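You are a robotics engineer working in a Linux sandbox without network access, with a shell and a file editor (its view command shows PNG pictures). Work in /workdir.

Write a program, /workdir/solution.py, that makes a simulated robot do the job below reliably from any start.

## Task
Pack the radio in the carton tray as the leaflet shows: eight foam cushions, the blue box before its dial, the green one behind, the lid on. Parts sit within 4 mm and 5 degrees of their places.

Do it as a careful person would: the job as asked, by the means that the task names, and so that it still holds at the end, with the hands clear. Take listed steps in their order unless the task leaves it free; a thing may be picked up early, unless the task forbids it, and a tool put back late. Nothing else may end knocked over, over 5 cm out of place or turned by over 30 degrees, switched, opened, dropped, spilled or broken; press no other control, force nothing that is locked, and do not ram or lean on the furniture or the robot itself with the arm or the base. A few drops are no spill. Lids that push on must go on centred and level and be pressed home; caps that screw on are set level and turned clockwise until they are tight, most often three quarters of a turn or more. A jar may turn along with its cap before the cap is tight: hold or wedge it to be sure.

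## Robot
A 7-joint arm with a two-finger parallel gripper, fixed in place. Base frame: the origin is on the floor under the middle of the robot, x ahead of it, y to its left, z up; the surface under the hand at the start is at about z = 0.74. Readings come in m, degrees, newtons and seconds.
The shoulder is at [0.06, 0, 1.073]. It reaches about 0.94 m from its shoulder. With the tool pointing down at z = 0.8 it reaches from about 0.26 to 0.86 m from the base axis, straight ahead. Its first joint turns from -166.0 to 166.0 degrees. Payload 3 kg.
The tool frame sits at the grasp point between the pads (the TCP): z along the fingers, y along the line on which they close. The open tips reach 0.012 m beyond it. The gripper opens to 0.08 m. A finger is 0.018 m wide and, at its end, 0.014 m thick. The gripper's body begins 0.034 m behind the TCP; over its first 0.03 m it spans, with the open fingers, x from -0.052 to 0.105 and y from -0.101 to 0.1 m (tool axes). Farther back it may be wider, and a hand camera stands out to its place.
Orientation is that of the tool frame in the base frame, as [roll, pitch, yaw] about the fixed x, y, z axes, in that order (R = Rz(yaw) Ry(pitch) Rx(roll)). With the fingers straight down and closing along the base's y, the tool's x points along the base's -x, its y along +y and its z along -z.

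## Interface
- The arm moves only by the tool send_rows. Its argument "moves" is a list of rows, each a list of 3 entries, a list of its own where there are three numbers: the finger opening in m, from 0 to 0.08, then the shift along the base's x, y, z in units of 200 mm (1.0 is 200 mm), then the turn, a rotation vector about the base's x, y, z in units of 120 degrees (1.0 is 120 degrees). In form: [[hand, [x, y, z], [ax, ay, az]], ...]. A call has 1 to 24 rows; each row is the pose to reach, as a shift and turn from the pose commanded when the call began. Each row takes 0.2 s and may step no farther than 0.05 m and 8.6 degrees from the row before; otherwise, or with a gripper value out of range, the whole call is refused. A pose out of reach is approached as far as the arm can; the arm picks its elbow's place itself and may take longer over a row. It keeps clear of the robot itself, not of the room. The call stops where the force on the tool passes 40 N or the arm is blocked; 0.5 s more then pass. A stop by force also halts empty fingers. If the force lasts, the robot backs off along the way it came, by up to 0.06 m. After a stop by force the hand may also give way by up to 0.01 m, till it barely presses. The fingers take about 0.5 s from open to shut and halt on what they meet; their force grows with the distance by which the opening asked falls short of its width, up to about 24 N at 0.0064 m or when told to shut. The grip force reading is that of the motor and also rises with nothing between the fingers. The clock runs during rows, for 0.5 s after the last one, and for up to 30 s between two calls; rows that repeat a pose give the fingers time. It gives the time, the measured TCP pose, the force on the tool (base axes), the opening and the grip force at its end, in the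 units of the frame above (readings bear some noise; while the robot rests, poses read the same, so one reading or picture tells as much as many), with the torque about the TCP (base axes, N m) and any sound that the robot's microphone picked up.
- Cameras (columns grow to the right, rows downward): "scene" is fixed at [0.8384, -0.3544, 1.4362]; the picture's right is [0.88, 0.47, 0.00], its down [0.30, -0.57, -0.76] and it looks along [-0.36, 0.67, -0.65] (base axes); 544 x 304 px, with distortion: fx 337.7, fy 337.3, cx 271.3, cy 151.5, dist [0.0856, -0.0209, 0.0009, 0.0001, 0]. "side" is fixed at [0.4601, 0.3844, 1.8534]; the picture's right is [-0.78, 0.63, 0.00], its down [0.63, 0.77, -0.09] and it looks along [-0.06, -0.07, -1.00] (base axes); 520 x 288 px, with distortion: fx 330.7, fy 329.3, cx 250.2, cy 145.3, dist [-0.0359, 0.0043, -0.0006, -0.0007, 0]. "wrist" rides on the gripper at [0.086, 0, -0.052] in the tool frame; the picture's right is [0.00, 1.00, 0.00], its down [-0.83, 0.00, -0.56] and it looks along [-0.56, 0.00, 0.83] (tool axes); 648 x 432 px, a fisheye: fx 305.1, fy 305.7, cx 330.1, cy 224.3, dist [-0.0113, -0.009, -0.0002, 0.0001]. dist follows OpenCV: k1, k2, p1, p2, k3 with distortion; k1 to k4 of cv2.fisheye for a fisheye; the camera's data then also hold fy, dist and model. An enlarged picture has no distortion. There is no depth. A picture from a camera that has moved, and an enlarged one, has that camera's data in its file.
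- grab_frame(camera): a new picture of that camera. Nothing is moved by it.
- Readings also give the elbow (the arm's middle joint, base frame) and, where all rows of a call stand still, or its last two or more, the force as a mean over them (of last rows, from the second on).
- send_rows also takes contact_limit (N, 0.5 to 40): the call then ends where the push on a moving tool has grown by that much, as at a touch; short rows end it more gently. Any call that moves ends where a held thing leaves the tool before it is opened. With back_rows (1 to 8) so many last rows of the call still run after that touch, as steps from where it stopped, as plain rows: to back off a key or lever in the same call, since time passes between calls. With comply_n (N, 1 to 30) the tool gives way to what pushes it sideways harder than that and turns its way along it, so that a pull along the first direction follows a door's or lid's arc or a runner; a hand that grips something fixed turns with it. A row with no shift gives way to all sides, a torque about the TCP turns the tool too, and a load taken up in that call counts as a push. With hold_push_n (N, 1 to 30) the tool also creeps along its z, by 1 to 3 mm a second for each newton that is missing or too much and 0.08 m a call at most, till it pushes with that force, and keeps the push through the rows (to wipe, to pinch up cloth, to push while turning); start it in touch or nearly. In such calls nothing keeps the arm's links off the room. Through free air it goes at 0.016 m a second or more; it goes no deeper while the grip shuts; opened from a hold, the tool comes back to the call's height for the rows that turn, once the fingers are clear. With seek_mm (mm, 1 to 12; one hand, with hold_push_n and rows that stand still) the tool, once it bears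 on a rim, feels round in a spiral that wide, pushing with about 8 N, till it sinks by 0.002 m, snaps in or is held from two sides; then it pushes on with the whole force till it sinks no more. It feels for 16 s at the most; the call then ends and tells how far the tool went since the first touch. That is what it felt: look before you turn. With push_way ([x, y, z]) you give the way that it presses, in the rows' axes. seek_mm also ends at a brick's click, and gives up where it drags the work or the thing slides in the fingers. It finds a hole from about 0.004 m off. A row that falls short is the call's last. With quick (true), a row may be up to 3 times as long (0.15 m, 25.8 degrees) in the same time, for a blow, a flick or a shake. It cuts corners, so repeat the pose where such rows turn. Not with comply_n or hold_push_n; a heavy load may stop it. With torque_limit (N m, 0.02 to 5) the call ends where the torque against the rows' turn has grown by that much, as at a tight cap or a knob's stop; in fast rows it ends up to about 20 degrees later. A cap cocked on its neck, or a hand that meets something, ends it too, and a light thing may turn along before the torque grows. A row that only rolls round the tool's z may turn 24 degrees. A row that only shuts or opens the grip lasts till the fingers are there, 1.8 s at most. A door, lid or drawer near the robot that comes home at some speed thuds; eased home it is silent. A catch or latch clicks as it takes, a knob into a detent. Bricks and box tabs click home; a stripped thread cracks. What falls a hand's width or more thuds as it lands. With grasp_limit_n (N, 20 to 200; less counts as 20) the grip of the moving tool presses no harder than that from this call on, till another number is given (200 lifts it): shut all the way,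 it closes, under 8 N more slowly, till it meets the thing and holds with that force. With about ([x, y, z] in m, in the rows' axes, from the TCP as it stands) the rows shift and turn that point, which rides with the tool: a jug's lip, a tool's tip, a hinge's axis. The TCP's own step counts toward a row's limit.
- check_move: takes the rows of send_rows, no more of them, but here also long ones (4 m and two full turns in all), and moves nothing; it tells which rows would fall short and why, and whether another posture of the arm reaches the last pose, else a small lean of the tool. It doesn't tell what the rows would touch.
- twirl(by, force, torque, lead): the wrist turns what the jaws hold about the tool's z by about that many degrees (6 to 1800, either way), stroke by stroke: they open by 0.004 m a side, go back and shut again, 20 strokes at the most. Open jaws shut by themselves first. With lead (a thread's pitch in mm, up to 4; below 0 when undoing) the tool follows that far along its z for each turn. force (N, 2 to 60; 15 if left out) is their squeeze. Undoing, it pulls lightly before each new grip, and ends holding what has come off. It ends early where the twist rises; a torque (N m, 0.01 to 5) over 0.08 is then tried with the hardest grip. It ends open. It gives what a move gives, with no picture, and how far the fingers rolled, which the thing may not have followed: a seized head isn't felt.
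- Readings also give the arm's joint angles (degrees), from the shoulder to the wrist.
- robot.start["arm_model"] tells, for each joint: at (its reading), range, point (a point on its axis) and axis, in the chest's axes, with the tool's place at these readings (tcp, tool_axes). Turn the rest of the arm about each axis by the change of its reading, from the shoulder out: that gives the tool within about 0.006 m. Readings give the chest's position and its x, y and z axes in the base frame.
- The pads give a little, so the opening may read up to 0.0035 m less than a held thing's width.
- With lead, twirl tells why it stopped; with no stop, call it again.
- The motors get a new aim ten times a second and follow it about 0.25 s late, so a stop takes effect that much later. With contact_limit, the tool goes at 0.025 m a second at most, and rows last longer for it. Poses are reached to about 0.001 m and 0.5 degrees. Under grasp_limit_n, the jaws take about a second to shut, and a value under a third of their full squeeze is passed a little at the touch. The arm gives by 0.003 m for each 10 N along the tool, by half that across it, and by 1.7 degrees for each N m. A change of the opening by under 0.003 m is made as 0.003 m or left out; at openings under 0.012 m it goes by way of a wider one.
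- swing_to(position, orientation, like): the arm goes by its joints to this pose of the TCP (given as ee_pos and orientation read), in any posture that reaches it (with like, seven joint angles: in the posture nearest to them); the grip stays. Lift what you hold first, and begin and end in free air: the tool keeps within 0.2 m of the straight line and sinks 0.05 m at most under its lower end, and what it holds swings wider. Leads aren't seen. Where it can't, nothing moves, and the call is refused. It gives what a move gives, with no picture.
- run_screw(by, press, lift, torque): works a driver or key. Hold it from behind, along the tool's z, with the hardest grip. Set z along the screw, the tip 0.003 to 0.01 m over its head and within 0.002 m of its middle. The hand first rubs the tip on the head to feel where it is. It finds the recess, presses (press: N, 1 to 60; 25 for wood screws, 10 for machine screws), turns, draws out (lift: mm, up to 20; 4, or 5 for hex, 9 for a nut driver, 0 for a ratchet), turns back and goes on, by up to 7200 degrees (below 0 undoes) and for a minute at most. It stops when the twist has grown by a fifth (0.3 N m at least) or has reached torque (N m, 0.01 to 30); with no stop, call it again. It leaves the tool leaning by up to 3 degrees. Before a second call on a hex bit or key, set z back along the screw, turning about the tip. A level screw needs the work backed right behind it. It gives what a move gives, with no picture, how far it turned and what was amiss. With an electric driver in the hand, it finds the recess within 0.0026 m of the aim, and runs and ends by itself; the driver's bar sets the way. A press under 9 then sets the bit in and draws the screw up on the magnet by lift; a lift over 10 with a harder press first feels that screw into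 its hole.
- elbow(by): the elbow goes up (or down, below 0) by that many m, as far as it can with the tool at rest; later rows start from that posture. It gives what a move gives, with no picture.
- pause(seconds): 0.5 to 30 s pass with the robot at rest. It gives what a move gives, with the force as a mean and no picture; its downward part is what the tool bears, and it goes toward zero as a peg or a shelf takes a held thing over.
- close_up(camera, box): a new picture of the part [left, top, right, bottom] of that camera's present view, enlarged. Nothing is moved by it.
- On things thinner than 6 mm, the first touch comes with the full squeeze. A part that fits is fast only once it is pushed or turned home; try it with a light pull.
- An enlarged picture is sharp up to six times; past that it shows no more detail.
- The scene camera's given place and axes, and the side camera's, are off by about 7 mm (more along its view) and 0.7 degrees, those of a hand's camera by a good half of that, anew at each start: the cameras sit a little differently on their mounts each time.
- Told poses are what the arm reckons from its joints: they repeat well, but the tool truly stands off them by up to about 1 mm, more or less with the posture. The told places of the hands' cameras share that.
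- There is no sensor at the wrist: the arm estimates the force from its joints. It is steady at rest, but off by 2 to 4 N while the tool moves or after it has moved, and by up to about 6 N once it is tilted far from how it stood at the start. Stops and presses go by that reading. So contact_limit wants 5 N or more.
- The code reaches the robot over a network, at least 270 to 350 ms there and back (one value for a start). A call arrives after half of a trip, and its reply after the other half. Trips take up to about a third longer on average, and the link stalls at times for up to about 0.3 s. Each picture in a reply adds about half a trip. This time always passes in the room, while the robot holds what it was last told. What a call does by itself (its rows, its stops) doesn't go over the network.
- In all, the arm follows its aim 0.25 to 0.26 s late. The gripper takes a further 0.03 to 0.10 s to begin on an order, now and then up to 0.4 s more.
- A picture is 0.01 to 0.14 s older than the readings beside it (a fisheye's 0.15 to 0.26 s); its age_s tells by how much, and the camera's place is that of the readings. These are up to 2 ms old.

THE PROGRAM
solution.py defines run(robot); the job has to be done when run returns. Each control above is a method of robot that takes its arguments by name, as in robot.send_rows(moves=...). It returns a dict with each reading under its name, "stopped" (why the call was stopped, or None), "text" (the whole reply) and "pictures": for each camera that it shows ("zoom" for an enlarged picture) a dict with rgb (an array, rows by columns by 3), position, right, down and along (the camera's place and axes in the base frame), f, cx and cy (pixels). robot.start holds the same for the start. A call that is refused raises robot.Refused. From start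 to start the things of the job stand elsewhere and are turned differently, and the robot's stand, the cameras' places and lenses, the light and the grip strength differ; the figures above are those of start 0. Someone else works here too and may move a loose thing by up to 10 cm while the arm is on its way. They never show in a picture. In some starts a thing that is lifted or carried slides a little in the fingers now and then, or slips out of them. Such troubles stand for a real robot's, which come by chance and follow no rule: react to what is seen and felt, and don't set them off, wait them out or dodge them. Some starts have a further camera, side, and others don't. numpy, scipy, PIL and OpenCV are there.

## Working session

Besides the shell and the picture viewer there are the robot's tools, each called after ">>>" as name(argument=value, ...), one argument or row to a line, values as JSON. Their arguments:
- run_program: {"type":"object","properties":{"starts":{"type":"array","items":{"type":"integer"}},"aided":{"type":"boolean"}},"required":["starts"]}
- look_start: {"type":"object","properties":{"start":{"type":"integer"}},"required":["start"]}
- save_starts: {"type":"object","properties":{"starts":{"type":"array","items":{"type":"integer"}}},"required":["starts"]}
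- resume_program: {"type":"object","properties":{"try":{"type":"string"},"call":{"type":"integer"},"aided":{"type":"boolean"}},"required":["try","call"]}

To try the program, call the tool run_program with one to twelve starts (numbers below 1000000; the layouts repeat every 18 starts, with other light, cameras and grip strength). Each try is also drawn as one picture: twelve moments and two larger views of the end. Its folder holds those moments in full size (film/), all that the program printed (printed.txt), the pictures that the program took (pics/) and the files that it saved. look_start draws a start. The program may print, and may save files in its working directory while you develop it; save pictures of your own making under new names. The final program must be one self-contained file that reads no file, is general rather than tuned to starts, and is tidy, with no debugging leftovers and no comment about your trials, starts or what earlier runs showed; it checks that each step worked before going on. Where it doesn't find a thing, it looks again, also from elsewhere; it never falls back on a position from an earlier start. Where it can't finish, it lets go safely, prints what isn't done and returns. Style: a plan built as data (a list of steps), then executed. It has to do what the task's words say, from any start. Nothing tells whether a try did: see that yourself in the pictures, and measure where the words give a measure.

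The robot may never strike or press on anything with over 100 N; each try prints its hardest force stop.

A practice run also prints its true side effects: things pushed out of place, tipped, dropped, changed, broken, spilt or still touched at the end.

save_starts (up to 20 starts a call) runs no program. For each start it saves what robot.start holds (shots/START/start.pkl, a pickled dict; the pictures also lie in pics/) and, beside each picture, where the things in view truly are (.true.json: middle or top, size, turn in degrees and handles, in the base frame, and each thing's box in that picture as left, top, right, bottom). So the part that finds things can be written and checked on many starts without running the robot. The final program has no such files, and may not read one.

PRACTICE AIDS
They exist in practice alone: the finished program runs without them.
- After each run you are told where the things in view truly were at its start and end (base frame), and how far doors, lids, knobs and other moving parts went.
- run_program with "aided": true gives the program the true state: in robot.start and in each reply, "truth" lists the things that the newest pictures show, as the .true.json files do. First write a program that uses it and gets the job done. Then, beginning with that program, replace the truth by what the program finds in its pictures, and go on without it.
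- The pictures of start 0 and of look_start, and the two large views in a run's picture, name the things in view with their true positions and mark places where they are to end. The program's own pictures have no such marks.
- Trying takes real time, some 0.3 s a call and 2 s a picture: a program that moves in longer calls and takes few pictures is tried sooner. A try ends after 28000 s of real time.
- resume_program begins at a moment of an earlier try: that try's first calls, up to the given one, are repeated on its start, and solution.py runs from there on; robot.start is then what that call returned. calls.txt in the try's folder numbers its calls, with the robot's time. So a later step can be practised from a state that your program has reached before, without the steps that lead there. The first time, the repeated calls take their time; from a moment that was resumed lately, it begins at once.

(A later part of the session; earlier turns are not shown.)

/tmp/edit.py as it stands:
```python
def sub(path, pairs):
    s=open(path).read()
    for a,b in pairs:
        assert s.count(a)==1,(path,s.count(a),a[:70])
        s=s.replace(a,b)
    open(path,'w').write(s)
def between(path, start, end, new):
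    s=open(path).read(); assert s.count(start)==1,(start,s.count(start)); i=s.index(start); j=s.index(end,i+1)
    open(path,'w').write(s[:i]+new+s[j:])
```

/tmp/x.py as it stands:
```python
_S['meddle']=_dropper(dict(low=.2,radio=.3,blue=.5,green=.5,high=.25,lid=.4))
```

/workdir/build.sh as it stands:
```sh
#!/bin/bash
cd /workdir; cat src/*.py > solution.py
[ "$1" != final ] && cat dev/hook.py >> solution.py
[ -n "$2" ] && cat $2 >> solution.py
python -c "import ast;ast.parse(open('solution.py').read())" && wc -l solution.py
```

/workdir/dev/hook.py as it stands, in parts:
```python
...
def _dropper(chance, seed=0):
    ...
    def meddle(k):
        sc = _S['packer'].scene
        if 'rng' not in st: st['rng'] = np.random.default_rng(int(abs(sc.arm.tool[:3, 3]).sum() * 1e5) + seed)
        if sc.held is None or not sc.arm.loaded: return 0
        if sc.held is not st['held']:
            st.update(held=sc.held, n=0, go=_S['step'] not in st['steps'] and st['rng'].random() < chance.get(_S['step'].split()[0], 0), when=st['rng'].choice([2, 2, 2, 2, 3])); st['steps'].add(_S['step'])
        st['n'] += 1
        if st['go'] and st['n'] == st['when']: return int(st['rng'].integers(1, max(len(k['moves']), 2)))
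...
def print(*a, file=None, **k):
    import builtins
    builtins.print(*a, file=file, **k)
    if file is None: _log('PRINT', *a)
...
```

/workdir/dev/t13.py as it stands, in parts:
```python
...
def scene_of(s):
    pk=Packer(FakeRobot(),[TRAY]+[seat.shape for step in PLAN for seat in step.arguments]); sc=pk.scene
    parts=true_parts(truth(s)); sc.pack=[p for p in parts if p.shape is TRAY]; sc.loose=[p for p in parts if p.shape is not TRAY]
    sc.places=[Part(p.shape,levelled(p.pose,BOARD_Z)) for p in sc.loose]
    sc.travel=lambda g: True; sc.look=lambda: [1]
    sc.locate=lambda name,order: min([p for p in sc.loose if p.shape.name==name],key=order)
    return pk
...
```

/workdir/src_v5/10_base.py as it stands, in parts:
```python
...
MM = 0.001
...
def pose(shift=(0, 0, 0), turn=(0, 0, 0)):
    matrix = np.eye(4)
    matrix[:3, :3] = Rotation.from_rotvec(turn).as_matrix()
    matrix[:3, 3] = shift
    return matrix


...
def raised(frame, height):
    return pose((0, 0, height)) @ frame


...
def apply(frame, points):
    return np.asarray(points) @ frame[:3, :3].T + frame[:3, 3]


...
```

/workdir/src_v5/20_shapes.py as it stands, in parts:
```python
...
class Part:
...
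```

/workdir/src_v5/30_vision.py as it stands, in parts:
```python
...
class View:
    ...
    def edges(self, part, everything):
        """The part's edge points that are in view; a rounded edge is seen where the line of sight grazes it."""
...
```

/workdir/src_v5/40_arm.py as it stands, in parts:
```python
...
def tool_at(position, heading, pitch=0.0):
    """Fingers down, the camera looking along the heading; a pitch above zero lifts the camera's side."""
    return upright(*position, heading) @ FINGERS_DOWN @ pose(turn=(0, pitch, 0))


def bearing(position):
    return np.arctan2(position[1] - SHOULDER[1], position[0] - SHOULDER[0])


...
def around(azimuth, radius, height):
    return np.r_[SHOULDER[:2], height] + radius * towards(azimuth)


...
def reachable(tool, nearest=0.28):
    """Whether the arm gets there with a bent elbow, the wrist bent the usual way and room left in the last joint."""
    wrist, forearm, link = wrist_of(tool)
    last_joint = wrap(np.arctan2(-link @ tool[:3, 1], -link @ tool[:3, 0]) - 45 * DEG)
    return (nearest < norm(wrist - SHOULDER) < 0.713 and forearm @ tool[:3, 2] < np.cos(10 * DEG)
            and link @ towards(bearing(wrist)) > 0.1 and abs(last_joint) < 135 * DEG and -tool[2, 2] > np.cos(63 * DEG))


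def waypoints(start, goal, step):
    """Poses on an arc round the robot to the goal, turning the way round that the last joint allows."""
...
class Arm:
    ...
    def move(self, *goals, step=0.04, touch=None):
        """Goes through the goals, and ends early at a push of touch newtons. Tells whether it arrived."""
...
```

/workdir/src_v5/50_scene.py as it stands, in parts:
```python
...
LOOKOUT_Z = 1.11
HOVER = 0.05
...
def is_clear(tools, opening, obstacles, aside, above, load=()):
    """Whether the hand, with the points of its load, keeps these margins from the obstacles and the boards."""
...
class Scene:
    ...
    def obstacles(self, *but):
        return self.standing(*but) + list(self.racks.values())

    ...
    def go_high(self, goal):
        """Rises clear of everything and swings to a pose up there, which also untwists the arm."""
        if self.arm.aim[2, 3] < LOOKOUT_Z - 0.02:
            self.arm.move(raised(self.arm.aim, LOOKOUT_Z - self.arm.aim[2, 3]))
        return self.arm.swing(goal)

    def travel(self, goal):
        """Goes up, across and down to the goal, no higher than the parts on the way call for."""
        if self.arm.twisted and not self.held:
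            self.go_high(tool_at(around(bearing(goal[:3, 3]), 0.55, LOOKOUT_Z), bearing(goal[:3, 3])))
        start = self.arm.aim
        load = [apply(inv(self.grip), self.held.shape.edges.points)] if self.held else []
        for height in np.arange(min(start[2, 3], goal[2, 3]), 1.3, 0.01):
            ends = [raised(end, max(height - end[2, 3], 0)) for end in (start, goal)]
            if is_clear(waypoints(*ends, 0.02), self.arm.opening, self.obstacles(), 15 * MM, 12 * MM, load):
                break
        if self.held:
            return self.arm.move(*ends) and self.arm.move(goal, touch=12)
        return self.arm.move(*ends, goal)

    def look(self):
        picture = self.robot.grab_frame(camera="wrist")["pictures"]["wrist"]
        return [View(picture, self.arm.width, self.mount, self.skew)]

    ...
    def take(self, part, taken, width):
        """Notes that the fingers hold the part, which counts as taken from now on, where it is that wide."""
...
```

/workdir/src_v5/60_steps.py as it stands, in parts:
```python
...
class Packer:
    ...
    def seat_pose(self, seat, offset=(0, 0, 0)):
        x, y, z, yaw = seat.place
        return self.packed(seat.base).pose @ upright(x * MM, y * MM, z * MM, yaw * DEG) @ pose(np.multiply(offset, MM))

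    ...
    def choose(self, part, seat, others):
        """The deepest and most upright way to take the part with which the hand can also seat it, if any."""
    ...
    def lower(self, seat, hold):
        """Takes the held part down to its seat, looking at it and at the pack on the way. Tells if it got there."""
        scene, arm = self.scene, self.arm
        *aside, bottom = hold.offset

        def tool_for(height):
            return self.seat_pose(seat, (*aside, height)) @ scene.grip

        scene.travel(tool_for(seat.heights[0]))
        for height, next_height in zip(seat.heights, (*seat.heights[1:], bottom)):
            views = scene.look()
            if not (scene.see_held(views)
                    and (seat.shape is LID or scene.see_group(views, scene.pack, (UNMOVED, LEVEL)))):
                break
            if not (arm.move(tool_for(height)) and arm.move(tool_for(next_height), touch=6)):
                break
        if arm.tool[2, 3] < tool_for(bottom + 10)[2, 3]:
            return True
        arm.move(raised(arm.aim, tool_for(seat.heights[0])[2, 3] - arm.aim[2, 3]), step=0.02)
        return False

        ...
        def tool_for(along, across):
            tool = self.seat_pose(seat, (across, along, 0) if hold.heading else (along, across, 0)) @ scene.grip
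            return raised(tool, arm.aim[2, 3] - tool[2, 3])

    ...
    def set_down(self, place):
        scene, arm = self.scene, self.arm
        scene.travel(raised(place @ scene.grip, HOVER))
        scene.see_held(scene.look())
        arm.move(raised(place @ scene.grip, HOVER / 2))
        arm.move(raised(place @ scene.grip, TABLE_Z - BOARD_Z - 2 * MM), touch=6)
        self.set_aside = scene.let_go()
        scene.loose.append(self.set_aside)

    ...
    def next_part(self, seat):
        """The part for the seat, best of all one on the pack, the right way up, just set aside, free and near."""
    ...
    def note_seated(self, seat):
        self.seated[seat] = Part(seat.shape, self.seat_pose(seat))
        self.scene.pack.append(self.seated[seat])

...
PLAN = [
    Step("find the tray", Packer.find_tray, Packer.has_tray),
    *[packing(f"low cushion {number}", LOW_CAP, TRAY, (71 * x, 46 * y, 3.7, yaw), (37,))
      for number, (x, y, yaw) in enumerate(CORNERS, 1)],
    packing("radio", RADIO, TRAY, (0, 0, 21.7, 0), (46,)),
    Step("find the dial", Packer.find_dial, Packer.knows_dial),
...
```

```bash
cd /workdir; cat > /tmp/e6.py <<'E'
import sys; sys.path.insert(0,'/tmp')
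from edit import *
between('src/50_scene.py','    def travel(self, goal):','    def look(self):','''    def can_pass(self, tools, obstacles, aside):
        load = [apply(inv(self.grip), self.held.shape.edges.points)] if self.held else []
        return is_clear(tools, self.arm.opening, obstacles, aside, 12 * MM, load)

    def overpass(self, goal):
        """Poses over the tool and over the goal, no higher than the parts between them call for."""
        for height in np.arange(min(self.arm.aim[2, 3], goal[2, 3]), 1.3, 0.01):
            ends = [raised(end, max(height - end[2, 3], 0)) for end in (self.arm.aim, goal)]
            if self.can_pass(waypoints(*ends, 0.02), self.obstacles(), 15 * MM):
                break
        return ends

    def travel(self, goal):
        """Goes up, across and down to the goal with an empty hand. Tells whether it arrived."""
        if self.arm.twisted:
            self.go_high(tool_at(around(bearing(goal[:3, 3]), 0.55, LOOKOUT_Z), bearing(goal[:3, 3])))
        return self.arm.move(*self.overpass(goal), goal)

    def carry(self, goal):
        """Takes the held part to the goal. It stays low until it is near the pack, so that it can't fall far."""
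        level = waypoints(self.arm.aim, raised(goal, self.arm.aim[2, 3] - goal[2, 3]), 0.02)
        low = list(itertools.takewhile(lambda tool: self.can_pass([tool], self.pack, 25 * MM), level))
        if 2 < len(low) < len(level):
            self.arm.move(*self.overpass(low[-1]))
        return self.arm.move(*self.overpass(goal)) and self.arm.move(goal, touch=12)

''')
sub('src/60_steps.py',[
('scene.travel(tool_for(seat.heights[0]))','scene.carry(tool_for(seat.heights[0]))'),
('scene.travel(raised(place @ scene.grip, HOVER))','scene.carry(raised(place @ scene.grip, HOVER))'),
])
E
python /tmp/e6.py; cat > dev/t29.py <<'E'
# carry profiles on the 18 layouts
from t13 import *
for s in map(int,sys.argv[1:]):
    pk=scene_of(s); sc=pk.scene; arm=pk.arm; out=[]
    if len(sc.loose)<12: continue
    for step in PLAN:
        if not step.arguments: continue
        seat=step.arguments[0]; part=pk.next_part(seat); c=pk.choose(part,seat,sc.obstacles(part))
        if c:
            taken=Part(c.shape,part.pose@c.stance); arm.tool=taken.pose@c.grip; sc.take(part,taken,c.hold.width*MM); arm.aim=raised(arm.tool,0.035); arm.opening=0
            log=[arm.aim]; z0=arm.tool[2,3]; bad=[]
            def mv(*g,**k):
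                for x in g:
                    bad.extend(not reachable(t) for t in waypoints(log[-1],x,0.04)); log.append(x)
                arm.aim=g[-1]; return True
            arm.move=mv; t=time.time(); sc.carry(pk.seat_pose(seat,(*c.hold.offset[:2],seat.heights[0]))@sc.grip); sc.held=None
            segs=[(round(norm((b-a)[:2,3])*100),round((a[2,3]-z0)*1000),round((b[2,3]-z0)*1000)) for a,b in zip(log,log[1:]) if norm((b-a)[:2,3])>0.001]
            out.append(step.name[:2]+':'+'+'.join(f'{d}@{a}'+(f'-{b}' if abs(a-b)>2 else '') for d,a,b in segs)+('!' if any(bad) else ''))
        else: sc.loose.remove(part)
        pk.note_seated(seat)
    print(s,' '.join(out),flush=True)
E
cd dev; (python t29.py 0 1 2 3 4 5 6 7 8 > /tmp/a1.txt 2>&1 & python t29.py 9 10 11 12 13 14 15 16 17 > /tmp/a2.txt 2>&1; wait); cat /tmp/a1.txt /tmp/a2.txt
```

```text
0 lo:6@35+26@42 lo:12@35+20@42 lo:19@75+13@75-42 lo:28@75+12@75-42 ra:24@65 bl:27@45+8@115 gr:25@45+23@135 hi:31@135 hi:10@35+20@135 hi:8@35+15@135 hi:15@35+25@135 li:29@135-140
1 lo:9@35+9@42 lo:32@72 lo:14@75+22@75-42 lo:21@75+10@75-42 ra:27@65 bl:22@35+15@115 gr:29@45+20@135 hi:24@135 hi:8@35+31@135 hi:12@35+24@135 hi:20@35+11@135 li:8@35+26@135-140
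2 lo:8@35+14@42 lo:13@35+25@72 lo:21@75+22@75-52 lo:28@75+10@75-42 ra:9@45+22@65 bl:27@45+13@115 gr:33@65+19@135 hi:5@35+15@135 hi:13@35+28@135 hi:12@35+29@135 hi:20@35+15@135 li:31@135-140
3 lo:9@75+9@75-42 lo:14@35+10@42 lo:21@75+19@75-62 lo:27@75+21@75-62 ra:7@45+26@65 bl:32@45+19@135 gr:39@45+6@115 hi:13@135 hi:10@35+19@135 hi:38@135 hi:17@35+27@135 li:13@35+23@135-140
4 lo:15@42 lo:7@35+24@72 lo:13@75+26@75-62 lo:24@75+11@75-62 ra:12@45+21@65 bl:25@45+17@115 gr:32@45+18@115 hi:3@35+12@135 hi:5@35+31@135 hi:10@35+27@135 hi:16@35+17@135 li:6@35+31@165
5 lo:4@35+9@42 lo:6@35+21@72 lo:16@75+22@75-52 lo:24@75+10@75-62 ra:7@45+22@65 bl:23@45+12@115 gr:27@65+21@135 hi:3@35+18@135 hi:11@35+28@135 hi:13@35+24@135 hi:19@35+14@135 li:27@135-140
6 lo:6@35+13@42 lo:15@35+17@72 lo:18@75+26@75-62 lo:28@75+15@75-62 ra:27@65 bl:22@35+22@135 gr:32@45+9@115 hi:10@35+9@135 hi:12@35+28@145 hi:13@35+32@135 hi:21@35+22@135 li:11@35+23@135-140
7 lo:24@42 lo:5@35+21@42 lo:13@75+15@75-42 lo:22@75+10@75-42 ra:13@45+20@65 bl:33@45+5@115 gr:37@45+19@135 hi:29@135 hi:7@35+29@135 hi:11@35+16@135 hi:15@35+16@135
8 lo:15@75+25@75-42 lo:22@35+13@42 lo:24@75+11@75-42 lo:32@75+25@75-62 ra:4@45+25@65 bl:25@45+17@115 gr:25@45+18@115 hi:14@35+25@135 hi:25@35+8@135 hi:17@35+15@135 hi:27@35+29@135 li:28@135-140
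9 lo:20@42 lo:5@35+19@42 lo:17@75+14@75-42 lo:23@35+10@42 ra:25@65 bl:28@35+5@115 gr:33@45+18@135 hi:32@135 hi:7@35+26@135 hi:13@35+11@135 hi:17@35+17@135
10 lo:30@42 lo:10@35+20@42 lo:17@75+13@75-62 lo:25@75+15@75-42 ra:26@65 bl:26@45+9@115 gr:26@45+22@135 hi:29@135 hi:7@35+20@135 hi:6@35+15@135 hi:11@35+28@135 li:6@35+24@145
11 lo:6@35+28@42 lo:8@35+13@42 lo:14@75+13@75-42 lo:22@75+23@75-62 ra:5@35+24@65 bl:26@45+14@115 gr:27@35+21@135 hi:12@35+25@135 hi:17@35+13@135 hi:17@35+11@135 hi:18@35+29@135 li:6@35+30@135-140
12 lo:4@35+12@72 lo:8@35+25@72 lo:18@75+23@75-62 lo:26@75+10@75-72 ra:6@45+23@65 bl:24@35+17@115 gr:31@45+17@115 hi:14@135 hi:9@35+27@135 hi:5@35+33@135 hi:17@35+15@135 li:8@35+27@135-140
13 lo:15@35+19@42 lo:21@35+18@42 lo:30@75+12@75-42 lo:35@75+10@75-42 ra:27@65 bl:29@45+6@115 gr:30@45+20@135 hi:8@35+31@135 hi:19@35+22@135 hi:17@35+16@135 hi:26@35+20@135 li:6@35+23@135-140
14 lo:9@75+24@75-42 lo:14@35+15@42 lo:18@75+11@75-42 lo:25@75+26@75-62 ra:6@45+23@65 bl:24@45+19@115 gr:26@45+16@115 hi:8@35+25@135 hi:16@35+11@135 hi:11@35+15@135 hi:19@35+31@135 li:4@35+26@135-140
15 lo:10@35+9@42 lo:6@35+23@72 lo:16@75+22@75-42 lo:23@75+10@75-42 ra:27@65 bl:26@45+16@115 gr:35@45+18@115 hi:5@35+19@135 hi:10@35+30@135 hi:11@35+25@135 hi:20@35+12@135 li:10@35+26@135-140
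16 lo:14@42 lo:30@72 lo:13@75+24@75-62 lo:23@75+10@75-72 ra:5@45+22@65 bl:22@35+17@115 gr:31@45+17@115 hi:15@135 hi:34@135 hi:8@35+25@135 hi:13@35+17@135
17 lo:9@35+16@42 lo:14@35+26@72 lo:19@75+23@75-42 lo:27@75+10@75-42 ra:7@45+22@65 bl:27@45+8@115 gr:28@45+23@135 hi:23@135 hi:9@35+32@135 hi:15@35+25@135 hi:25@35+9@135 li:31@135-140
```

```bash
cd /workdir; cat > /tmp/e7.py <<'E'
import sys; sys.path.insert(0,'/tmp')
from edit import *
sub('src/50_scene.py',[
('''        level = waypoints(self.arm.aim, raised(goal, self.arm.aim[2, 3] - goal[2, 3]), 0.02)
''','''        start = raised(self.arm.aim, 0.02)
        level = waypoints(start, raised(goal, start[2, 3] - goal[2, 3]), 0.02)
'''),
])
E
python /tmp/e7.py; cd dev; (python t29.py 0 1 2 3 > /tmp/a1.txt 2>&1 & python t29.py 9 10 11 12 > /tmp/a2.txt 2>&1; wait); cat /tmp/a1.txt /tmp/a2.txt
```

```text
0 lo:32@42 lo:32@42 lo:32@72 lo:28@75+12@75-42 ra:24@65 bl:27@35-55+8@115 gr:25@35-55+23@135 hi:31@135 hi:13@35-55+17@135 hi:13@35-55+10@135 hi:25@35-55+15@135 li:6@35-55+24@135-140
1 lo:18@42 lo:9@35-55+23@72 lo:17@75+18@75-42 lo:31@72 ra:27@65 bl:22@35-55+15@115 gr:29@35-55+20@135 hi:5@35-55+19@135 hi:12@35-55+27@135 hi:19@35-55+16@135 hi:22@35-55+9@135 li:8@35-55+26@135-140
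2 lo:22@42 lo:13@35-55+25@72 lo:21@75+22@75-52 lo:37@72 ra:11@35-55+20@65 bl:27@35-55+13@115 gr:33@65+19@135 hi:7@35-55+13@135 hi:13@35-55+28@135 hi:17@35-55+24@135 hi:26@35-55+9@135 li:31@135-140
3 lo:18@72 lo:24@42 lo:21@75+19@75-62 lo:29@75+19@75-62 ra:7@35-55+26@65 bl:32@35-55+19@135 gr:39@35-55+6@115 hi:4@35-55+9@135 hi:17@35-55+13@135 hi:13@35-55+25@135 hi:25@35-55+19@135 li:13@35-55+23@135-140
9 lo:20@42 lo:24@42 lo:31@72 lo:32@42 ra:25@65 bl:28@35-55+5@115 gr:33@35-55+18@135 hi:6@35-55+26@135 hi:13@35-55+21@135 hi:16@35-55+8@135 hi:23@35-55+10@135
10 lo:30@42 lo:31@42 lo:30@72 lo:26@75+13@75-42 ra:26@65 bl:26@35-55+9@115 gr:26@35-55+22@135 hi:29@135 hi:13@35-55+14@135 hi:11@35-55+10@135 hi:22@35-55+17@135 li:6@35-55+24@145
11 lo:34@42 lo:21@42 lo:27@72 lo:24@75+21@75-62 ra:5@35-55+24@65 bl:26@35-55+14@115 gr:27@35-55+21@135 hi:12@35-55+25@135 hi:21@35-55+10@135 hi:19@35-55+9@135 hi:22@35-55+25@135 li:6@35-55+30@135-140
12 lo:16@72 lo:8@35-55+25@72 lo:18@75+23@75-62 lo:26@75+10@75-72 ra:6@35-55+23@65 bl:24@35-55+17@115 gr:31@35-55+17@115 hi:2@35-55+12@135 hi:11@35-55+25@135 hi:12@35-55+26@135 hi:25@35-55+8@135 li:8@35-55+27@135-140
```

```bash
cd /workdir; sed -i 's/choice(\[2, 2, 2, 2, 3\])/choice([2, 3])/' dev/hook.py; echo "_S['meddle']=_dropper(dict(low=.15,radio=.2,blue=.4,green=.4,high=.5,lid=.3))" > /tmp/x.py; ./build.sh dev /tmp/x.py; cat > dev/sum.sh <<'E'
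#!/bin/bash
for d in runs/$1*; do echo "$(basename $d) drops $(grep -c MEDDLE $d/log.txt) real $(grep 'left the tool' $d/log.txt | grep -v MEDDLE | grep -c -E 'w 0.0( |$)') transfers $(grep -c TRANSFER $d/log.txt) $(grep SCORE $d/log.txt | cut -d' ' -f4- | cut -c1-130) $(grep -E 'PRINT|Error' $d/log.txt | cut -c1-90)"; done
E
chmod +x dev/sum.sh
```

```text
1637 solution.py
```

>>> run_program(
  starts=[82,83,84,85,86,87,88,89],
  aided=true,
)

```text
start 82: the program ran to its end; ended at 1244 s after 496 calls; force stops 0; side effects: none; picture: runs/045_start82/film.png
truly, at the start (base frame, m): shallow carton tray middle [0.6, 0.341, 0.757], turned 85.0 degrees; foam cushion cap middle [0.239, 0.523, 0.777], turned -49.0 degrees; foam cushion cap middle [0.3, 0.454, 0.777], turned 41.0 degrees; foam cushion cap middle [0.36, 0.385, 0.777], turned 131.0 degrees; foam cushion cap middle [0.435, 0.45, 0.777], turned -139.0 degrees; foam cushion cap middle [0.375, 0.52, 0.777], turned 173.0 degrees; foam cushion cap middle [0.315, 0.589, 0.777], turned -93.0 degrees; foam cushion cap middle [0.45, 0.585, 0.777], turned -1.0 degrees; foam cushion cap middle [0.511, 0.516, 0.777], turned 85.0 degrees; red table radio middle [0.677, 0.095, 0.802], turned -124.0 degrees; blue lead box middle [0.792, 0.007, 0.811], turned 45.0 degrees; green aerial box middle [0.823, -0.024, 0.811], turned 45.0 degrees; carton lid with a handle middle [0.863, 0.191, 0.773], turned -45.0 degrees; board for foam cushions middle [0.39, 0.533, 0.744], turned -49.0 degrees
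truly, at the end (base frame, m): shallow carton tray middle [0.601, 0.339, 0.757], turned 85.0 degrees; foam cushion cap middle [0.55, 0.272, 0.772], turned -5.0 degrees; foam cushion cap middle [0.562, 0.413, 0.772], turned -95.0 degrees; foam cushion cap middle [0.653, 0.405, 0.772], turned 175.0 degrees; foam cushion cap middle [0.641, 0.264, 0.772], turned 85.0 degrees; foam cushion cap middle [0.55, 0.272, 0.842], turned 45.0 degrees; foam cushion cap middle [0.64, 0.263, 0.842], turned 123.0 degrees; foam cushion cap middle [0.652, 0.404, 0.842], turned 175.0 degrees; foam cushion cap middle [0.562, 0.412, 0.842], turned -44.0 degrees; red table radio middle [0.601, 0.338, 0.815], turned -95.0 degrees; blue lead box middle [0.538, 0.344, 0.804], turned 85.0 degrees; green aerial box middle [0.666, 0.333, 0.804], turned 85.0 degrees; carton lid with a handle middle [0.602, 0.337, 0.872], turned 85.0 degrees; board for the radio middle [0.817, 0.131, 0.755], turned -45.0 degrees; leaflet for the packed radio middle [0.762, 0.593, 0.873], turned -46.0 degrees

start 83: the program ran to its end; ended at 1000 s after 437 calls; force stops 0; side effects: none; picture: runs/045_start83/film.png
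truly, at the start (base frame, m): shallow carton tray middle [0.46, 0.465, 0.757], turned 106.0 degrees; foam cushion cap middle [0.087, 0.666, 0.777], turned -35.0 degrees; foam cushion cap middle [0.162, 0.613, 0.777], turned 55.0 degrees; foam cushion cap middle [0.237, 0.56, 0.777], turned 145.0 degrees; foam cushion cap middle [0.295, 0.642, 0.777], turned -125.0 degrees; foam cushion cap middle [0.22, 0.695, 0.777], turned -173.0 degrees; foam cushion cap middle [0.145, 0.747, 0.777], turned -79.0 degrees; foam cushion cap middle [0.277, 0.776, 0.777], turned 13.0 degrees; foam cushion cap middle [0.353, 0.723, 0.777], turned 99.0 degrees; red table radio middle [0.595, 0.21, 0.802], turned -54.0 degrees; blue lead box middle [0.665, 0.115, 0.811], turned 36.0 degrees; green aerial box middle [0.692, 0.079, 0.811], turned 36.0 degrees; carton lid with a handle middle [0.763, 0.286, 0.773], turned -54.0 degrees; board for the radio middle [0.708, 0.234, 0.755], turned -54.0 degrees
truly, at the end (base frame, m): shallow carton tray middle [0.462, 0.463, 0.757], turned 106.0 degrees; foam cushion cap middle [0.438, 0.382, 0.772], turned 16.0 degrees; foam cushion cap middle [0.398, 0.517, 0.772], turned -73.0 degrees; foam cushion cap middle [0.526, 0.408, 0.772], turned 106.0 degrees; foam cushion cap middle [0.486, 0.544, 0.772], turned -164.0 degrees; foam cushion cap middle [0.438, 0.382, 0.842], turned 59.0 degrees; foam cushion cap middle [0.485, 0.542, 0.842], turned -114.0 degrees; foam cushion cap middle [0.525, 0.408, 0.842], turned 139.0 degrees; foam cushion cap middle [0.398, 0.516, 0.842], turned -18.0 degrees; red table radio middle [0.462, 0.462, 0.815], turned -73.0 degrees; blue lead box middle [0.401, 0.444, 0.804], turned 106.0 degrees; green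 aerial box middle [0.524, 0.48, 0.804], turned 107.0 degrees; carton lid with a handle middle [0.462, 0.461, 0.872], turned -73.0 degrees; board for foam cushions middle [0.231, 0.71, 0.744], turned -35.0 degrees; leaflet for the packed radio middle [0.724, 0.653, 0.873], turned -46.0 degrees

start 84: the program ran to its end; ended at 1224 s after 503 calls; force stops 0; side effects: none; picture: runs/045_start84/film.png
truly, at the start (base frame, m): shallow carton tray middle [0.493, 0.34, 0.757], turned -48.0 degrees; foam cushion cap middle [0.128, 0.546, 0.777], turned -59.0 degrees; foam cushion cap middle [0.176, 0.468, 0.777], turned 31.0 degrees; foam cushion cap middle [0.224, 0.389, 0.777], turned 121.0 degrees; foam cushion cap middle [0.31, 0.441, 0.777], turned -149.0 degrees; foam cushion cap middle [0.262, 0.52, 0.777], turned 163.0 degrees; foam cushion cap middle [0.214, 0.598, 0.777], turned -103.0 degrees; foam cushion cap middle [0.347, 0.572, 0.777], turned -11.0 degrees; foam cushion cap middle [0.395, 0.493, 0.777], turned 76.0 degrees; red table radio middle [0.601, 0.068, 0.802], turned -55.0 degrees; blue lead box middle [0.668, -0.029, 0.811], turned 35.0 degrees; green aerial box middle [0.693, -0.066, 0.811], turned 35.0 degrees; carton lid with a handle middle [0.771, 0.139, 0.773], turned -55.0 degrees; board for the radio middle [0.715, 0.088, 0.755], turned -55.0 degrees
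truly, at the end (base frame, m): shallow carton tray middle [0.492, 0.341, 0.757], turned -46.0 degrees; foam cushion cap middle [0.507, 0.258, 0.772], turned 44.0 degrees; foam cushion cap middle [0.41, 0.361, 0.772], turned -47.0 degrees; foam cushion cap middle [0.476, 0.424, 0.772], turned -136.0 degrees; foam cushion cap middle [0.574, 0.322, 0.772], turned 134.0 degrees; foam cushion cap middle [0.476, 0.425, 0.842], turned -100.0 degrees; foam cushion cap middle [0.411, 0.362, 0.842], turned -46.0 degrees; foam cushion cap middle [0.508, 0.261, 0.842], turned 134.0 degrees; foam cushion cap middle [0.573, 0.323, 0.842], turned -171.0 degrees; red table radio middle [0.492, 0.342, 0.815], turned 134.0 degrees; blue lead box middle [0.538, 0.385, 0.804], turned 134.0 degrees; green aerial box middle [0.444, 0.297, 0.804], turned 133.0 degrees; carton lid with a handle middle [0.493, 0.342, 0.872], turned 134.0 degrees; board for foam cushions middle [0.278, 0.53, 0.744], turned -59.0 degrees; leaflet for the packed radio middle [0.709, 0.538, 0.873], turned -46.0 degrees

start 85: the program ran to its end; ended at 1434 s after 590 calls; force stops 0; side effects: none; picture: runs/045_start85/film.png
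truly, at the start (base frame, m): shallow carton tray middle [0.537, 0.369, 0.757], turned 61.0 degrees; foam cushion cap middle [0.102, 0.6, 0.777], turned -43.0 degrees; foam cushion cap middle [0.17, 0.538, 0.777], turned 47.0 degrees; foam cushion cap middle [0.237, 0.475, 0.777], turned 137.0 degrees; foam cushion cap middle [0.305, 0.548, 0.777], turned -133.0 degrees; foam cushion cap middle [0.238, 0.611, 0.777], turned 179.0 degrees; foam cushion cap middle [0.17, 0.674, 0.777], turned -87.0 degrees; foam cushion cap middle [0.306, 0.684, 0.777], turned 5.0 degrees; foam cushion cap middle [0.373, 0.622, 0.777], turned 91.0 degrees; red table radio middle [0.593, 0.109, 0.802], turned 125.0 degrees; blue lead box middle [0.695, 0.009, 0.811], turned 44.0 degrees; green aerial box middle [0.725, -0.023, 0.811], turned 44.0 degrees; carton lid with a handle middle [0.769, 0.191, 0.773], turned -46.0 degrees; board for the radio middle [0.722, 0.132, 0.755], turned -46.0 degrees
truly, at the end (base frame, m): shallow carton tray middle [0.539, 0.368, 0.757], turned 62.0 degrees; foam cushion cap middle [0.465, 0.327, 0.772], turned -28.0 degrees; foam cushion cap middle [0.532, 0.452, 0.772], turned -118.0 degrees; foam cushion cap middle [0.613, 0.409, 0.772], turned 152.0 degrees; foam cushion cap middle [0.546, 0.284, 0.772], turned 62.0 degrees; foam cushion cap middle [0.612, 0.41, 0.842], turned -149.0 degrees; foam cushion cap middle [0.466, 0.328, 0.842], turned 13.0 degrees; foam cushion cap middle [0.532, 0.452, 0.842], turned -70.0 degrees; foam cushion cap middle [0.546, 0.285, 0.842], turned 152.0 degrees; red table radio middle [0.539, 0.369, 0.815], turned -118.0 degrees; blue lead box middle [0.483, 0.399, 0.804], turned 62.0 degrees; green aerial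 box middle [0.596, 0.337, 0.804], turned 62.0 degrees; carton lid with a handle middle [0.539, 0.367, 0.872], turned 62.0 degrees; board for the radio middle [0.722, 0.132, 0.755], turned -46.0 degrees; leaflet for the packed radio middle [0.714, 0.571, 0.873], turned -47.0 degrees

start 86: the program ran to its end; ended at 1353 s after 555 calls; force stops 0; side effects: none; picture: runs/045_start86/film.png
truly, at the start (base frame, m): shallow carton tray middle [0.512, 0.435, 0.757], turned 136.0 degrees; foam cushion cap middle [0.089, 0.585, 0.777], turned -38.0 degrees; foam cushion cap middle [0.161, 0.528, 0.777], turned 52.0 degrees; foam cushion cap middle [0.234, 0.472, 0.777], turned 142.0 degrees; foam cushion cap middle [0.296, 0.55, 0.777], turned -128.0 degrees; foam cushion cap middle [0.223, 0.607, 0.777], turned -176.0 degrees; foam cushion cap middle [0.15, 0.664, 0.777], turned -82.0 degrees; foam cushion cap middle [0.284, 0.686, 0.777], turned 10.0 degrees; foam cushion cap middle [0.357, 0.629, 0.777], turned 96.0 degrees; red table radio middle [0.571, 0.156, 0.802], turned -50.0 degrees; blue lead box middle [0.647, 0.065, 0.811], turned 40.0 degrees; green aerial box middle [0.676, 0.032, 0.811], turned 40.0 degrees; carton lid with a handle middle [0.734, 0.243, 0.773], turned -50.0 degrees; board for foam cushions middle [0.235, 0.623, 0.744], turned -38.0 degrees
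truly, at the end (base frame, m): shallow carton tray middle [0.511, 0.436, 0.757], turned 137.0 degrees; foam cushion cap middle [0.532, 0.354, 0.772], turned 47.0 degrees; foam cushion cap middle [0.428, 0.451, 0.772], turned -43.0 degrees; foam cushion cap middle [0.491, 0.518, 0.772], turned -133.0 degrees; foam cushion cap middle [0.594, 0.421, 0.772], turned 137.0 degrees; foam cushion cap middle [0.429, 0.452, 0.842], turned -4.0 degrees; foam cushion cap middle [0.531, 0.356, 0.842], turned 93.0 degrees; foam cushion cap middle [0.491, 0.518, 0.842], turned -90.0 degrees; foam cushion cap middle [0.593, 0.421, 0.842], turned -172.0 degrees; red table radio middle [0.511, 0.437, 0.815], turned 137.0 degrees; blue lead box middle [0.555, 0.484, 0.804], turned 137.0 degrees; green aerial box middle [0.468, 0.39, 0.804], turned 137.0 degrees; carton lid with a handle middle [0.511, 0.437, 0.872], turned 137.0 degrees; board for foam cushions middle [0.235, 0.623, 0.744], turned -38.0 degrees; leaflet for the packed radio middle [0.691, 0.611, 0.873], turned -48.0 degrees; board for the radio middle [0.683, 0.187, 0.755], turned -50.0 degrees

start 87: the program ran to its end; ended at 756 s after 308 calls; force stops 0; side effects: none; picture: runs/045_start87/film.png
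truly, at the start (base frame, m): shallow carton tray middle [0.718, 0.01, 0.757], turned -72.0 degrees; foam cushion cap middle [0.599, 0.414, 0.777], turned -89.0 degrees; foam cushion cap middle [0.601, 0.322, 0.777], turned 1.0 degrees; foam cushion cap middle [0.602, 0.23, 0.777], turned 91.0 degrees; foam cushion cap middle [0.702, 0.232, 0.777], turned -179.0 degrees; foam cushion cap middle [0.701, 0.324, 0.777], turned 133.0 degrees; foam cushion cap middle [0.699, 0.416, 0.777], turned -133.0 degrees; foam cushion cap middle [0.801, 0.325, 0.777], turned -41.0 degrees; foam cushion cap middle [0.802, 0.233, 0.777], turned 45.0 degrees; red table radio middle [0.613, -0.24, 0.802], turned 66.0 degrees; blue lead box middle [0.607, -0.414, 0.811], turned -2.0 degrees; green aerial box middle [0.606, -0.458, 0.811], turned -2.0 degrees; carton lid with a handle middle [0.789, -0.34, 0.773], turned -92.0 degrees; board for foam cushions middle [0.721, 0.324, 0.744], turned -89.0 degrees
truly, at the end (base frame, m): shallow carton tray middle [0.734, -0.037, 0.757], turned -75.0 degrees; foam cushion cap middle [0.736, -0.092, 0.771], turned 110.0 degrees; foam cushion cap middle [0.671, 0.019, 0.772], turned -75.0 degrees; foam cushion cap middle [0.76, 0.042, 0.772], turned -165.0 degrees; foam cushion cap middle [0.796, -0.093, 0.772], turned 105.0 degrees; foam cushion cap middle [0.701, 0.324, 0.777], turned 119.0 degrees; foam cushion cap middle [0.699, 0.416, 0.777], turned -155.0 degrees; foam cushion cap middle [0.801, 0.325, 0.777], turned -18.0 degrees; foam cushion cap middle [0.802, 0.233, 0.777], turned 56.0 degrees; red table radio middle [0.615, -0.126, 0.821], turned -8.0 degrees; blue lead box middle [0.607, -0.414, 0.811], turned -2.0 degrees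; green aerial box middle [0.606, -0.458, 0.811], turned -2.0 degrees; carton lid with a handle middle [0.789, -0.34, 0.773], turned -92.0 degrees; leaflet for the packed radio middle [1.015, -0.116, 0.873], turned -89.0 degrees; board for the radio middle [0.714, -0.347, 0.755], turned -92.0 degrees
Stopped because the cushion can't be gripped where it is. Not done: low cushion 4, radio, find the dial, blue box, green box, high cushion 1, high cushion 2, high cushion 3, high cushion 4, lid

start 88: the program ran to its end; ended at 1249 s after 502 calls; force stops 0; side effects: none; picture: runs/045_start88/film.png
truly, at the start (base frame, m): shallow carton tray middle [0.633, 0.4, 0.757], turned -44.0 degrees; foam cushion cap middle [0.286, 0.572, 0.777], turned -51.0 degrees; foam cushion cap middle [0.344, 0.5, 0.777], turned 39.0 degrees; foam cushion cap middle [0.402, 0.429, 0.777], turned 129.0 degrees; foam cushion cap middle [0.479, 0.492, 0.777], turned -141.0 degrees; foam cushion cap middle [0.421, 0.564, 0.777], turned 171.0 degrees; foam cushion cap middle [0.363, 0.635, 0.777], turned -95.0 degrees; foam cushion cap middle [0.499, 0.627, 0.777], turned -3.0 degrees; foam cushion cap middle [0.557, 0.555, 0.777], turned 83.0 degrees; red table radio middle [0.706, 0.138, 0.802], turned -28.0 degrees; blue lead box middle [0.827, 0.042, 0.811], turned 45.0 degrees; green aerial box middle [0.858, 0.011, 0.811], turned 45.0 degrees; carton lid with a handle middle [0.898, 0.226, 0.773], turned -45.0 degrees
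truly, at the end (base frame, m): shallow carton tray middle [0.634, 0.399, 0.757], turned -43.0 degrees; foam cushion cap middle [0.654, 0.317, 0.772], turned 47.0 degrees; foam cushion cap middle [0.551, 0.415, 0.772], turned -43.0 degrees; foam cushion cap middle [0.614, 0.481, 0.772], turned -133.0 degrees; foam cushion cap middle [0.717, 0.384, 0.772], turned 137.0 degrees; foam cushion cap middle [0.614, 0.482, 0.842], turned -134.0 degrees; foam cushion cap middle [0.551, 0.417, 0.842], turned -17.0 degrees; foam cushion cap middle [0.716, 0.384, 0.842], turned -166.0 degrees; foam cushion cap middle [0.654, 0.319, 0.842], turned 107.0 degrees; red table radio middle [0.634, 0.4, 0.815], turned 136.0 degrees; blue lead box middle [0.678, 0.447, 0.804], turned 137.0 degrees; green aerial box middle [0.59, 0.353, 0.804], turned 137.0 degrees; carton lid with a handle middle [0.634, 0.401, 0.872], turned 136.0 degrees; board for the radio middle [0.852, 0.166, 0.755], turned -45.0 degrees; leaflet for the packed radio middle [0.845, 0.607, 0.873], turned -44.0 degrees; board for foam cushions middle [0.437, 0.576, 0.744], turned -51.0 degrees

start 89: the program ran to its end; ended at 1859 s after 724 calls; force stops 1, the hardest at 40 N; side effects: none; picture: runs/045_start89/film.png
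truly, at the start (base frame, m): shallow carton tray middle [0.521, 0.489, 0.757], turned -9.0 degrees; foam cushion cap middle [0.106, 0.692, 0.777], turned -53.0 degrees; foam cushion cap middle [0.161, 0.618, 0.777], turned 37.0 degrees; foam cushion cap middle [0.216, 0.545, 0.777], turned 127.0 degrees; foam cushion cap middle [0.296, 0.605, 0.777], turned -143.0 degrees; foam cushion cap middle [0.241, 0.678, 0.777], turned 169.0 degrees; foam cushion cap middle [0.186, 0.752, 0.777], turned -97.0 degrees; foam cushion cap middle [0.321, 0.738, 0.777], turned -5.0 degrees; foam cushion cap middle [0.376, 0.665, 0.777], turned 81.0 degrees; red table radio middle [0.588, 0.209, 0.802], turned -53.0 degrees; blue lead box middle [0.659, 0.114, 0.811], turned 37.0 degrees; green aerial box middle [0.685, 0.079, 0.811], turned 37.0 degrees; carton lid with a handle middle [0.755, 0.285, 0.773], turned -53.0 degrees; board for the radio middle [0.701, 0.233, 0.755], turned -53.0 degrees
truly, at the end (base frame, m): shallow carton tray middle [0.525, 0.49, 0.757], turned -9.0 degrees; foam cushion cap middle [0.588, 0.434, 0.772], turned 81.0 degrees; foam cushion cap middle [0.448, 0.455, 0.772], turned 81.0 degrees; foam cushion cap middle [0.461, 0.546, 0.772], turned -99.0 degrees; foam cushion cap middle [0.602, 0.525, 0.772], turned 171.0 degrees; foam cushion cap middle [0.537, 0.221, 0.777], turned -70.0 degrees; foam cushion cap middle [0.448, 0.457, 0.842], turned -61.0 degrees; foam cushion cap middle [0.462, 0.546, 0.842], turned -66.0 degrees; foam cushion cap middle [0.602, 0.525, 0.842], turned -141.0 degrees; red table radio middle [0.524, 0.491, 0.815], turned 171.0 degrees; blue lead box middle [0.535, 0.554, 0.804], turned -8.0 degrees; green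 aerial box middle [0.516, 0.427, 0.804], turned 171.0 degrees; carton lid with a handle middle [0.745, 0.305, 0.774], turned -126.0 degrees; leaflet for the packed radio middle [0.716, 0.665, 0.873], turned -44.0 degrees; board for the radio middle [0.701, 0.233, 0.755], turned -53.0 degrees
Stopped because the step 'high cushion 4' keeps failing. Not done: high cushion 4, tuck in the cushions, lid
```

```bash
cd /workdir; dev/sum.sh 045 | cut -c1-150; grep -E "STEP|left the tool|NEAR|TRANSFER|SETDOWN|SEATED|lower F|STOP.*(force|blocked)|DRAGGED|FINDPACK" runs/045_start87/log.txt | grep -v "w 0.04[0-9]*$" | sed -E "s/ +/ /g; s/'foam c', //g" | cut -c1-210 | tail -24
```

```text
045_start82 drops 3 real 1 transfers 3 low 1.1/0,1.0/0,0.8/0,0.5/0 high 1.1,1.4,2.0,1.9 radio 1.0/0 blue  1.9/0 green 0.5/0 lid 2.2/0 
045_start83 drops 3 real 0 transfers 0 low 0.7/0,1.6/1,0.7/0,0.7/0 high 0.7,2.5,1.0,2.6 radio 1.0/1 blue  1.9/0 green 1.1/1 lid 2.0/1 
045_start84 drops 3 real 0 transfers 3 low 1.3/0,1.0/1,0.4/0,0.5/0 high 1.0,2.4,3.0,1.8 radio 1.0/0 blue  1.4/0 green 1.7/1 lid 1.4/0 
045_start85 drops 4 real 0 transfers 4 low 0.3/0,0.5/0,0.3/0,0.5/0 high 1.3,1.4,0.4,1.3 radio 1.0/0 blue  1.5/0 green 0.7/0 lid 1.0/0 
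045_start86 drops 7 real 0 transfers 0 low 0.5/0,0.5/0,0.6/0,0.5/0 high 1.8,2.1,0.6,1.3 radio 1.0/0 blue  0.6/0 green 2.1/0 lid 1.0/0 
045_start87 drops 2 real 0 transfers 0 low 37.9/5,0.8/0,1.5/0,1.1/0,286.7/14,377.5/10,284.5/33,194.2/41 radio 148.7/23T24 blue  365.9/17 green 409.5/1
045_start88 drops 4 real 0 transfers 3 low 0.6/0,1.3/0,0.6/0,0.5/0 high 1.1,3.2,1.3,2.1 radio 1.0/1 blue  0.6/0 green 1.6/0 lid 2.0/1 
045_start89 drops 4 real 1 transfers 2 low 0.6/0,0.8/0,1.2/0,0.8/0,218.5/29 high 1.4,0.5,0.7 radio 1.4/0 blue  0.4/1 green 1.7/0 lid 303.7/27T163 [721
[121 293s] STEP 5 low cushion 4
[135 326s] STOP MEDDLE the held thing left the tool [698.1 132. 868.2] F [0.3, 1.1, -0.3] w 0.0301
[141 338s] FINDPACK [719.5 10.5 756.8]
[147 355s] NEAR [712. 115. 846.] [('shallo', [719, 12, 757], 0), ([672, 139, 768], 90), ([653, 64, 772], 0), ([739, 94, 772], 0)]
[151 372s] STEP 6 low cushion 4
[165 404s] lower False [-0.2 -2.4 37.6][-0.4 1.1 -0.9] [ 0.1 0.1 -0.3]
[169 409s] lower False [-0.1 -0. 37.8][-0. 0.7 0.1] [-0.1 -0.2 0.5]
[169 409s] SETDOWN [700.9 231.3 750. ] lean 2 head 56
[185 446s] FINDPACK [733.5 -37.8 756.8]
[189 461s] SEATED False low (-71, -46, 3.7, 0)
[194 473s] SEATED False low (-71, -46, 3.7, 0)
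[194 473s] STEP 7 low cushion 1
[216 518s] STEP 8 low cushion 4
[239 571s] STEP 9 radio
[252 602s] STOP MEDDLE the held thing left the tool [ 694.9 -125.3 918.9] F [0.2, -0.4, 0.3] w 0.0278
[258 614s] FINDPACK [734.3 -38.7 756.8]
[277 663s] NEAR [ 696. -125. 859.] [('shallo', [734, -37, 757], 0), ([736, -92, 771], 91), ([796, -93, 772], 0), ('red ta', [615, -126, 821], 24)]
[281 675s] SEATED False low (-71, 46, 3.7, 270)
[286 688s] SEATED False low (-71, 46, 3.7, 270)
[286 688s] STEP 10 low cushion 4
[297 713s] NEAR [ 708. -119. 772.] [('shallo', [734, -37, 757], 0), ([736, -92, 771], 91), ([796, -93, 772], 0), ('red ta', [615, -126, 821], 24)]
[301 730s] STEP 11 low cushion 4
[305 742s] DRAGGED from low [737. -93.5 770.4] tilt 0
[305 742s] DRAGGED to False [737. -93.5 770.4] lean 10
```

```bash
cd /workdir; grep -E "STEP|left the tool|NEAR|TRANSFER|SETDOWN|SEATED|lower F|STOP.*(force|blocked)|DRAGGED|FINDPACK" runs/045_start89/log.txt | grep -v "w 0.04[0-9]*$" | sed -E "s/ +/ /g; s/'foam c', //g" | cut -c1-170 | awk '{n=substr($1,2)+0} n>=380' | head -50
```

```text
[381 914s] STEP 16 high cushion 2
[409 983s] STEP 17 high cushion 3
[421 1010s] STOP MEDDLE the held thing left the tool [369.3 564.3 856.8] F [0.1, 1.5, 1.7] w 0.068
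[427 1021s] FINDPACK [526. 490.5 756.8]
[433 1040s] NEAR [368. 565. 830.] [([461, 546, 772], 0), ([293, 585, 777], 0), ([462, 544, 842], 90)]
[437 1058s] STEP 18 high cushion 3
[466 1128s] STEP 19 high cushion 4
[470 1140s] TRANSFER low [294. 586. 777.] -> high lean 60 head 59
[477 1169s] SETDOWN [295.5 602.2 750. ] lean 30 head -77
[489 1192s] STEP 20 high cushion 4
[517 1259s] STEP 21 lid
[530 1291s] STOP MEDDLE the held thing left the tool [600.3 443.8 929.2] F [0.6, 2.1, 0.9] w 0.0281
[536 1302s] FINDPACK [526. 491. 756.8]
[571 1395s] NEAR [600. 444. 900.] [('shallo', [525, 490, 757], 0), ([588, 434, 772], 0), ([602, 525, 772], 0), ([602, 525, 842], 90), ('red ta', [524, 491, 815], 0), ('bl
[575 1427s] SEATED False high (-70.1, 45.1, 52, 270)
[580 1440s] SEATED False high (-70.1, 45.1, 52, 270)
[580 1440s] STEP 22 high cushion 4
[591 1463s] NEAR [751. 304. 782.] [('carton', [745, 305, 774], 163)]
[595 1482s] STEP 23 high cushion 4
[620 1538s] NEAR [750. 303. 783.] [('carton', [745, 305, 774], 163)]
[625 1568s] STEP 24 high cushion 4
[637 1596s] NEAR [751. 304. 782.] [('carton', [745, 305, 774], 163)]
[641 1616s] STEP 25 high cushion 4
[653 1645s] NEAR [750. 303. 782.] [('carton', [745, 305, 774], 163)]
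[657 1664s] STEP 26 high cushion 4
[669 1693s] NEAR [750. 303. 782.] [('carton', [745, 305, 774], 163)]
[673 1712s] STEP 27 high cushion 4
[685 1741s] NEAR [750. 303. 783.] [('carton', [745, 305, 774], 163)]
[689 1760s] STEP 28 high cushion 4
[701 1789s] NEAR [750. 303. 783.] [('carton', [745, 305, 774], 163)]
[705 1808s] STEP 29 high cushion 4
[717 1836s] NEAR [750. 303. 783.] [('carton', [745, 305, 774], 163)]
```

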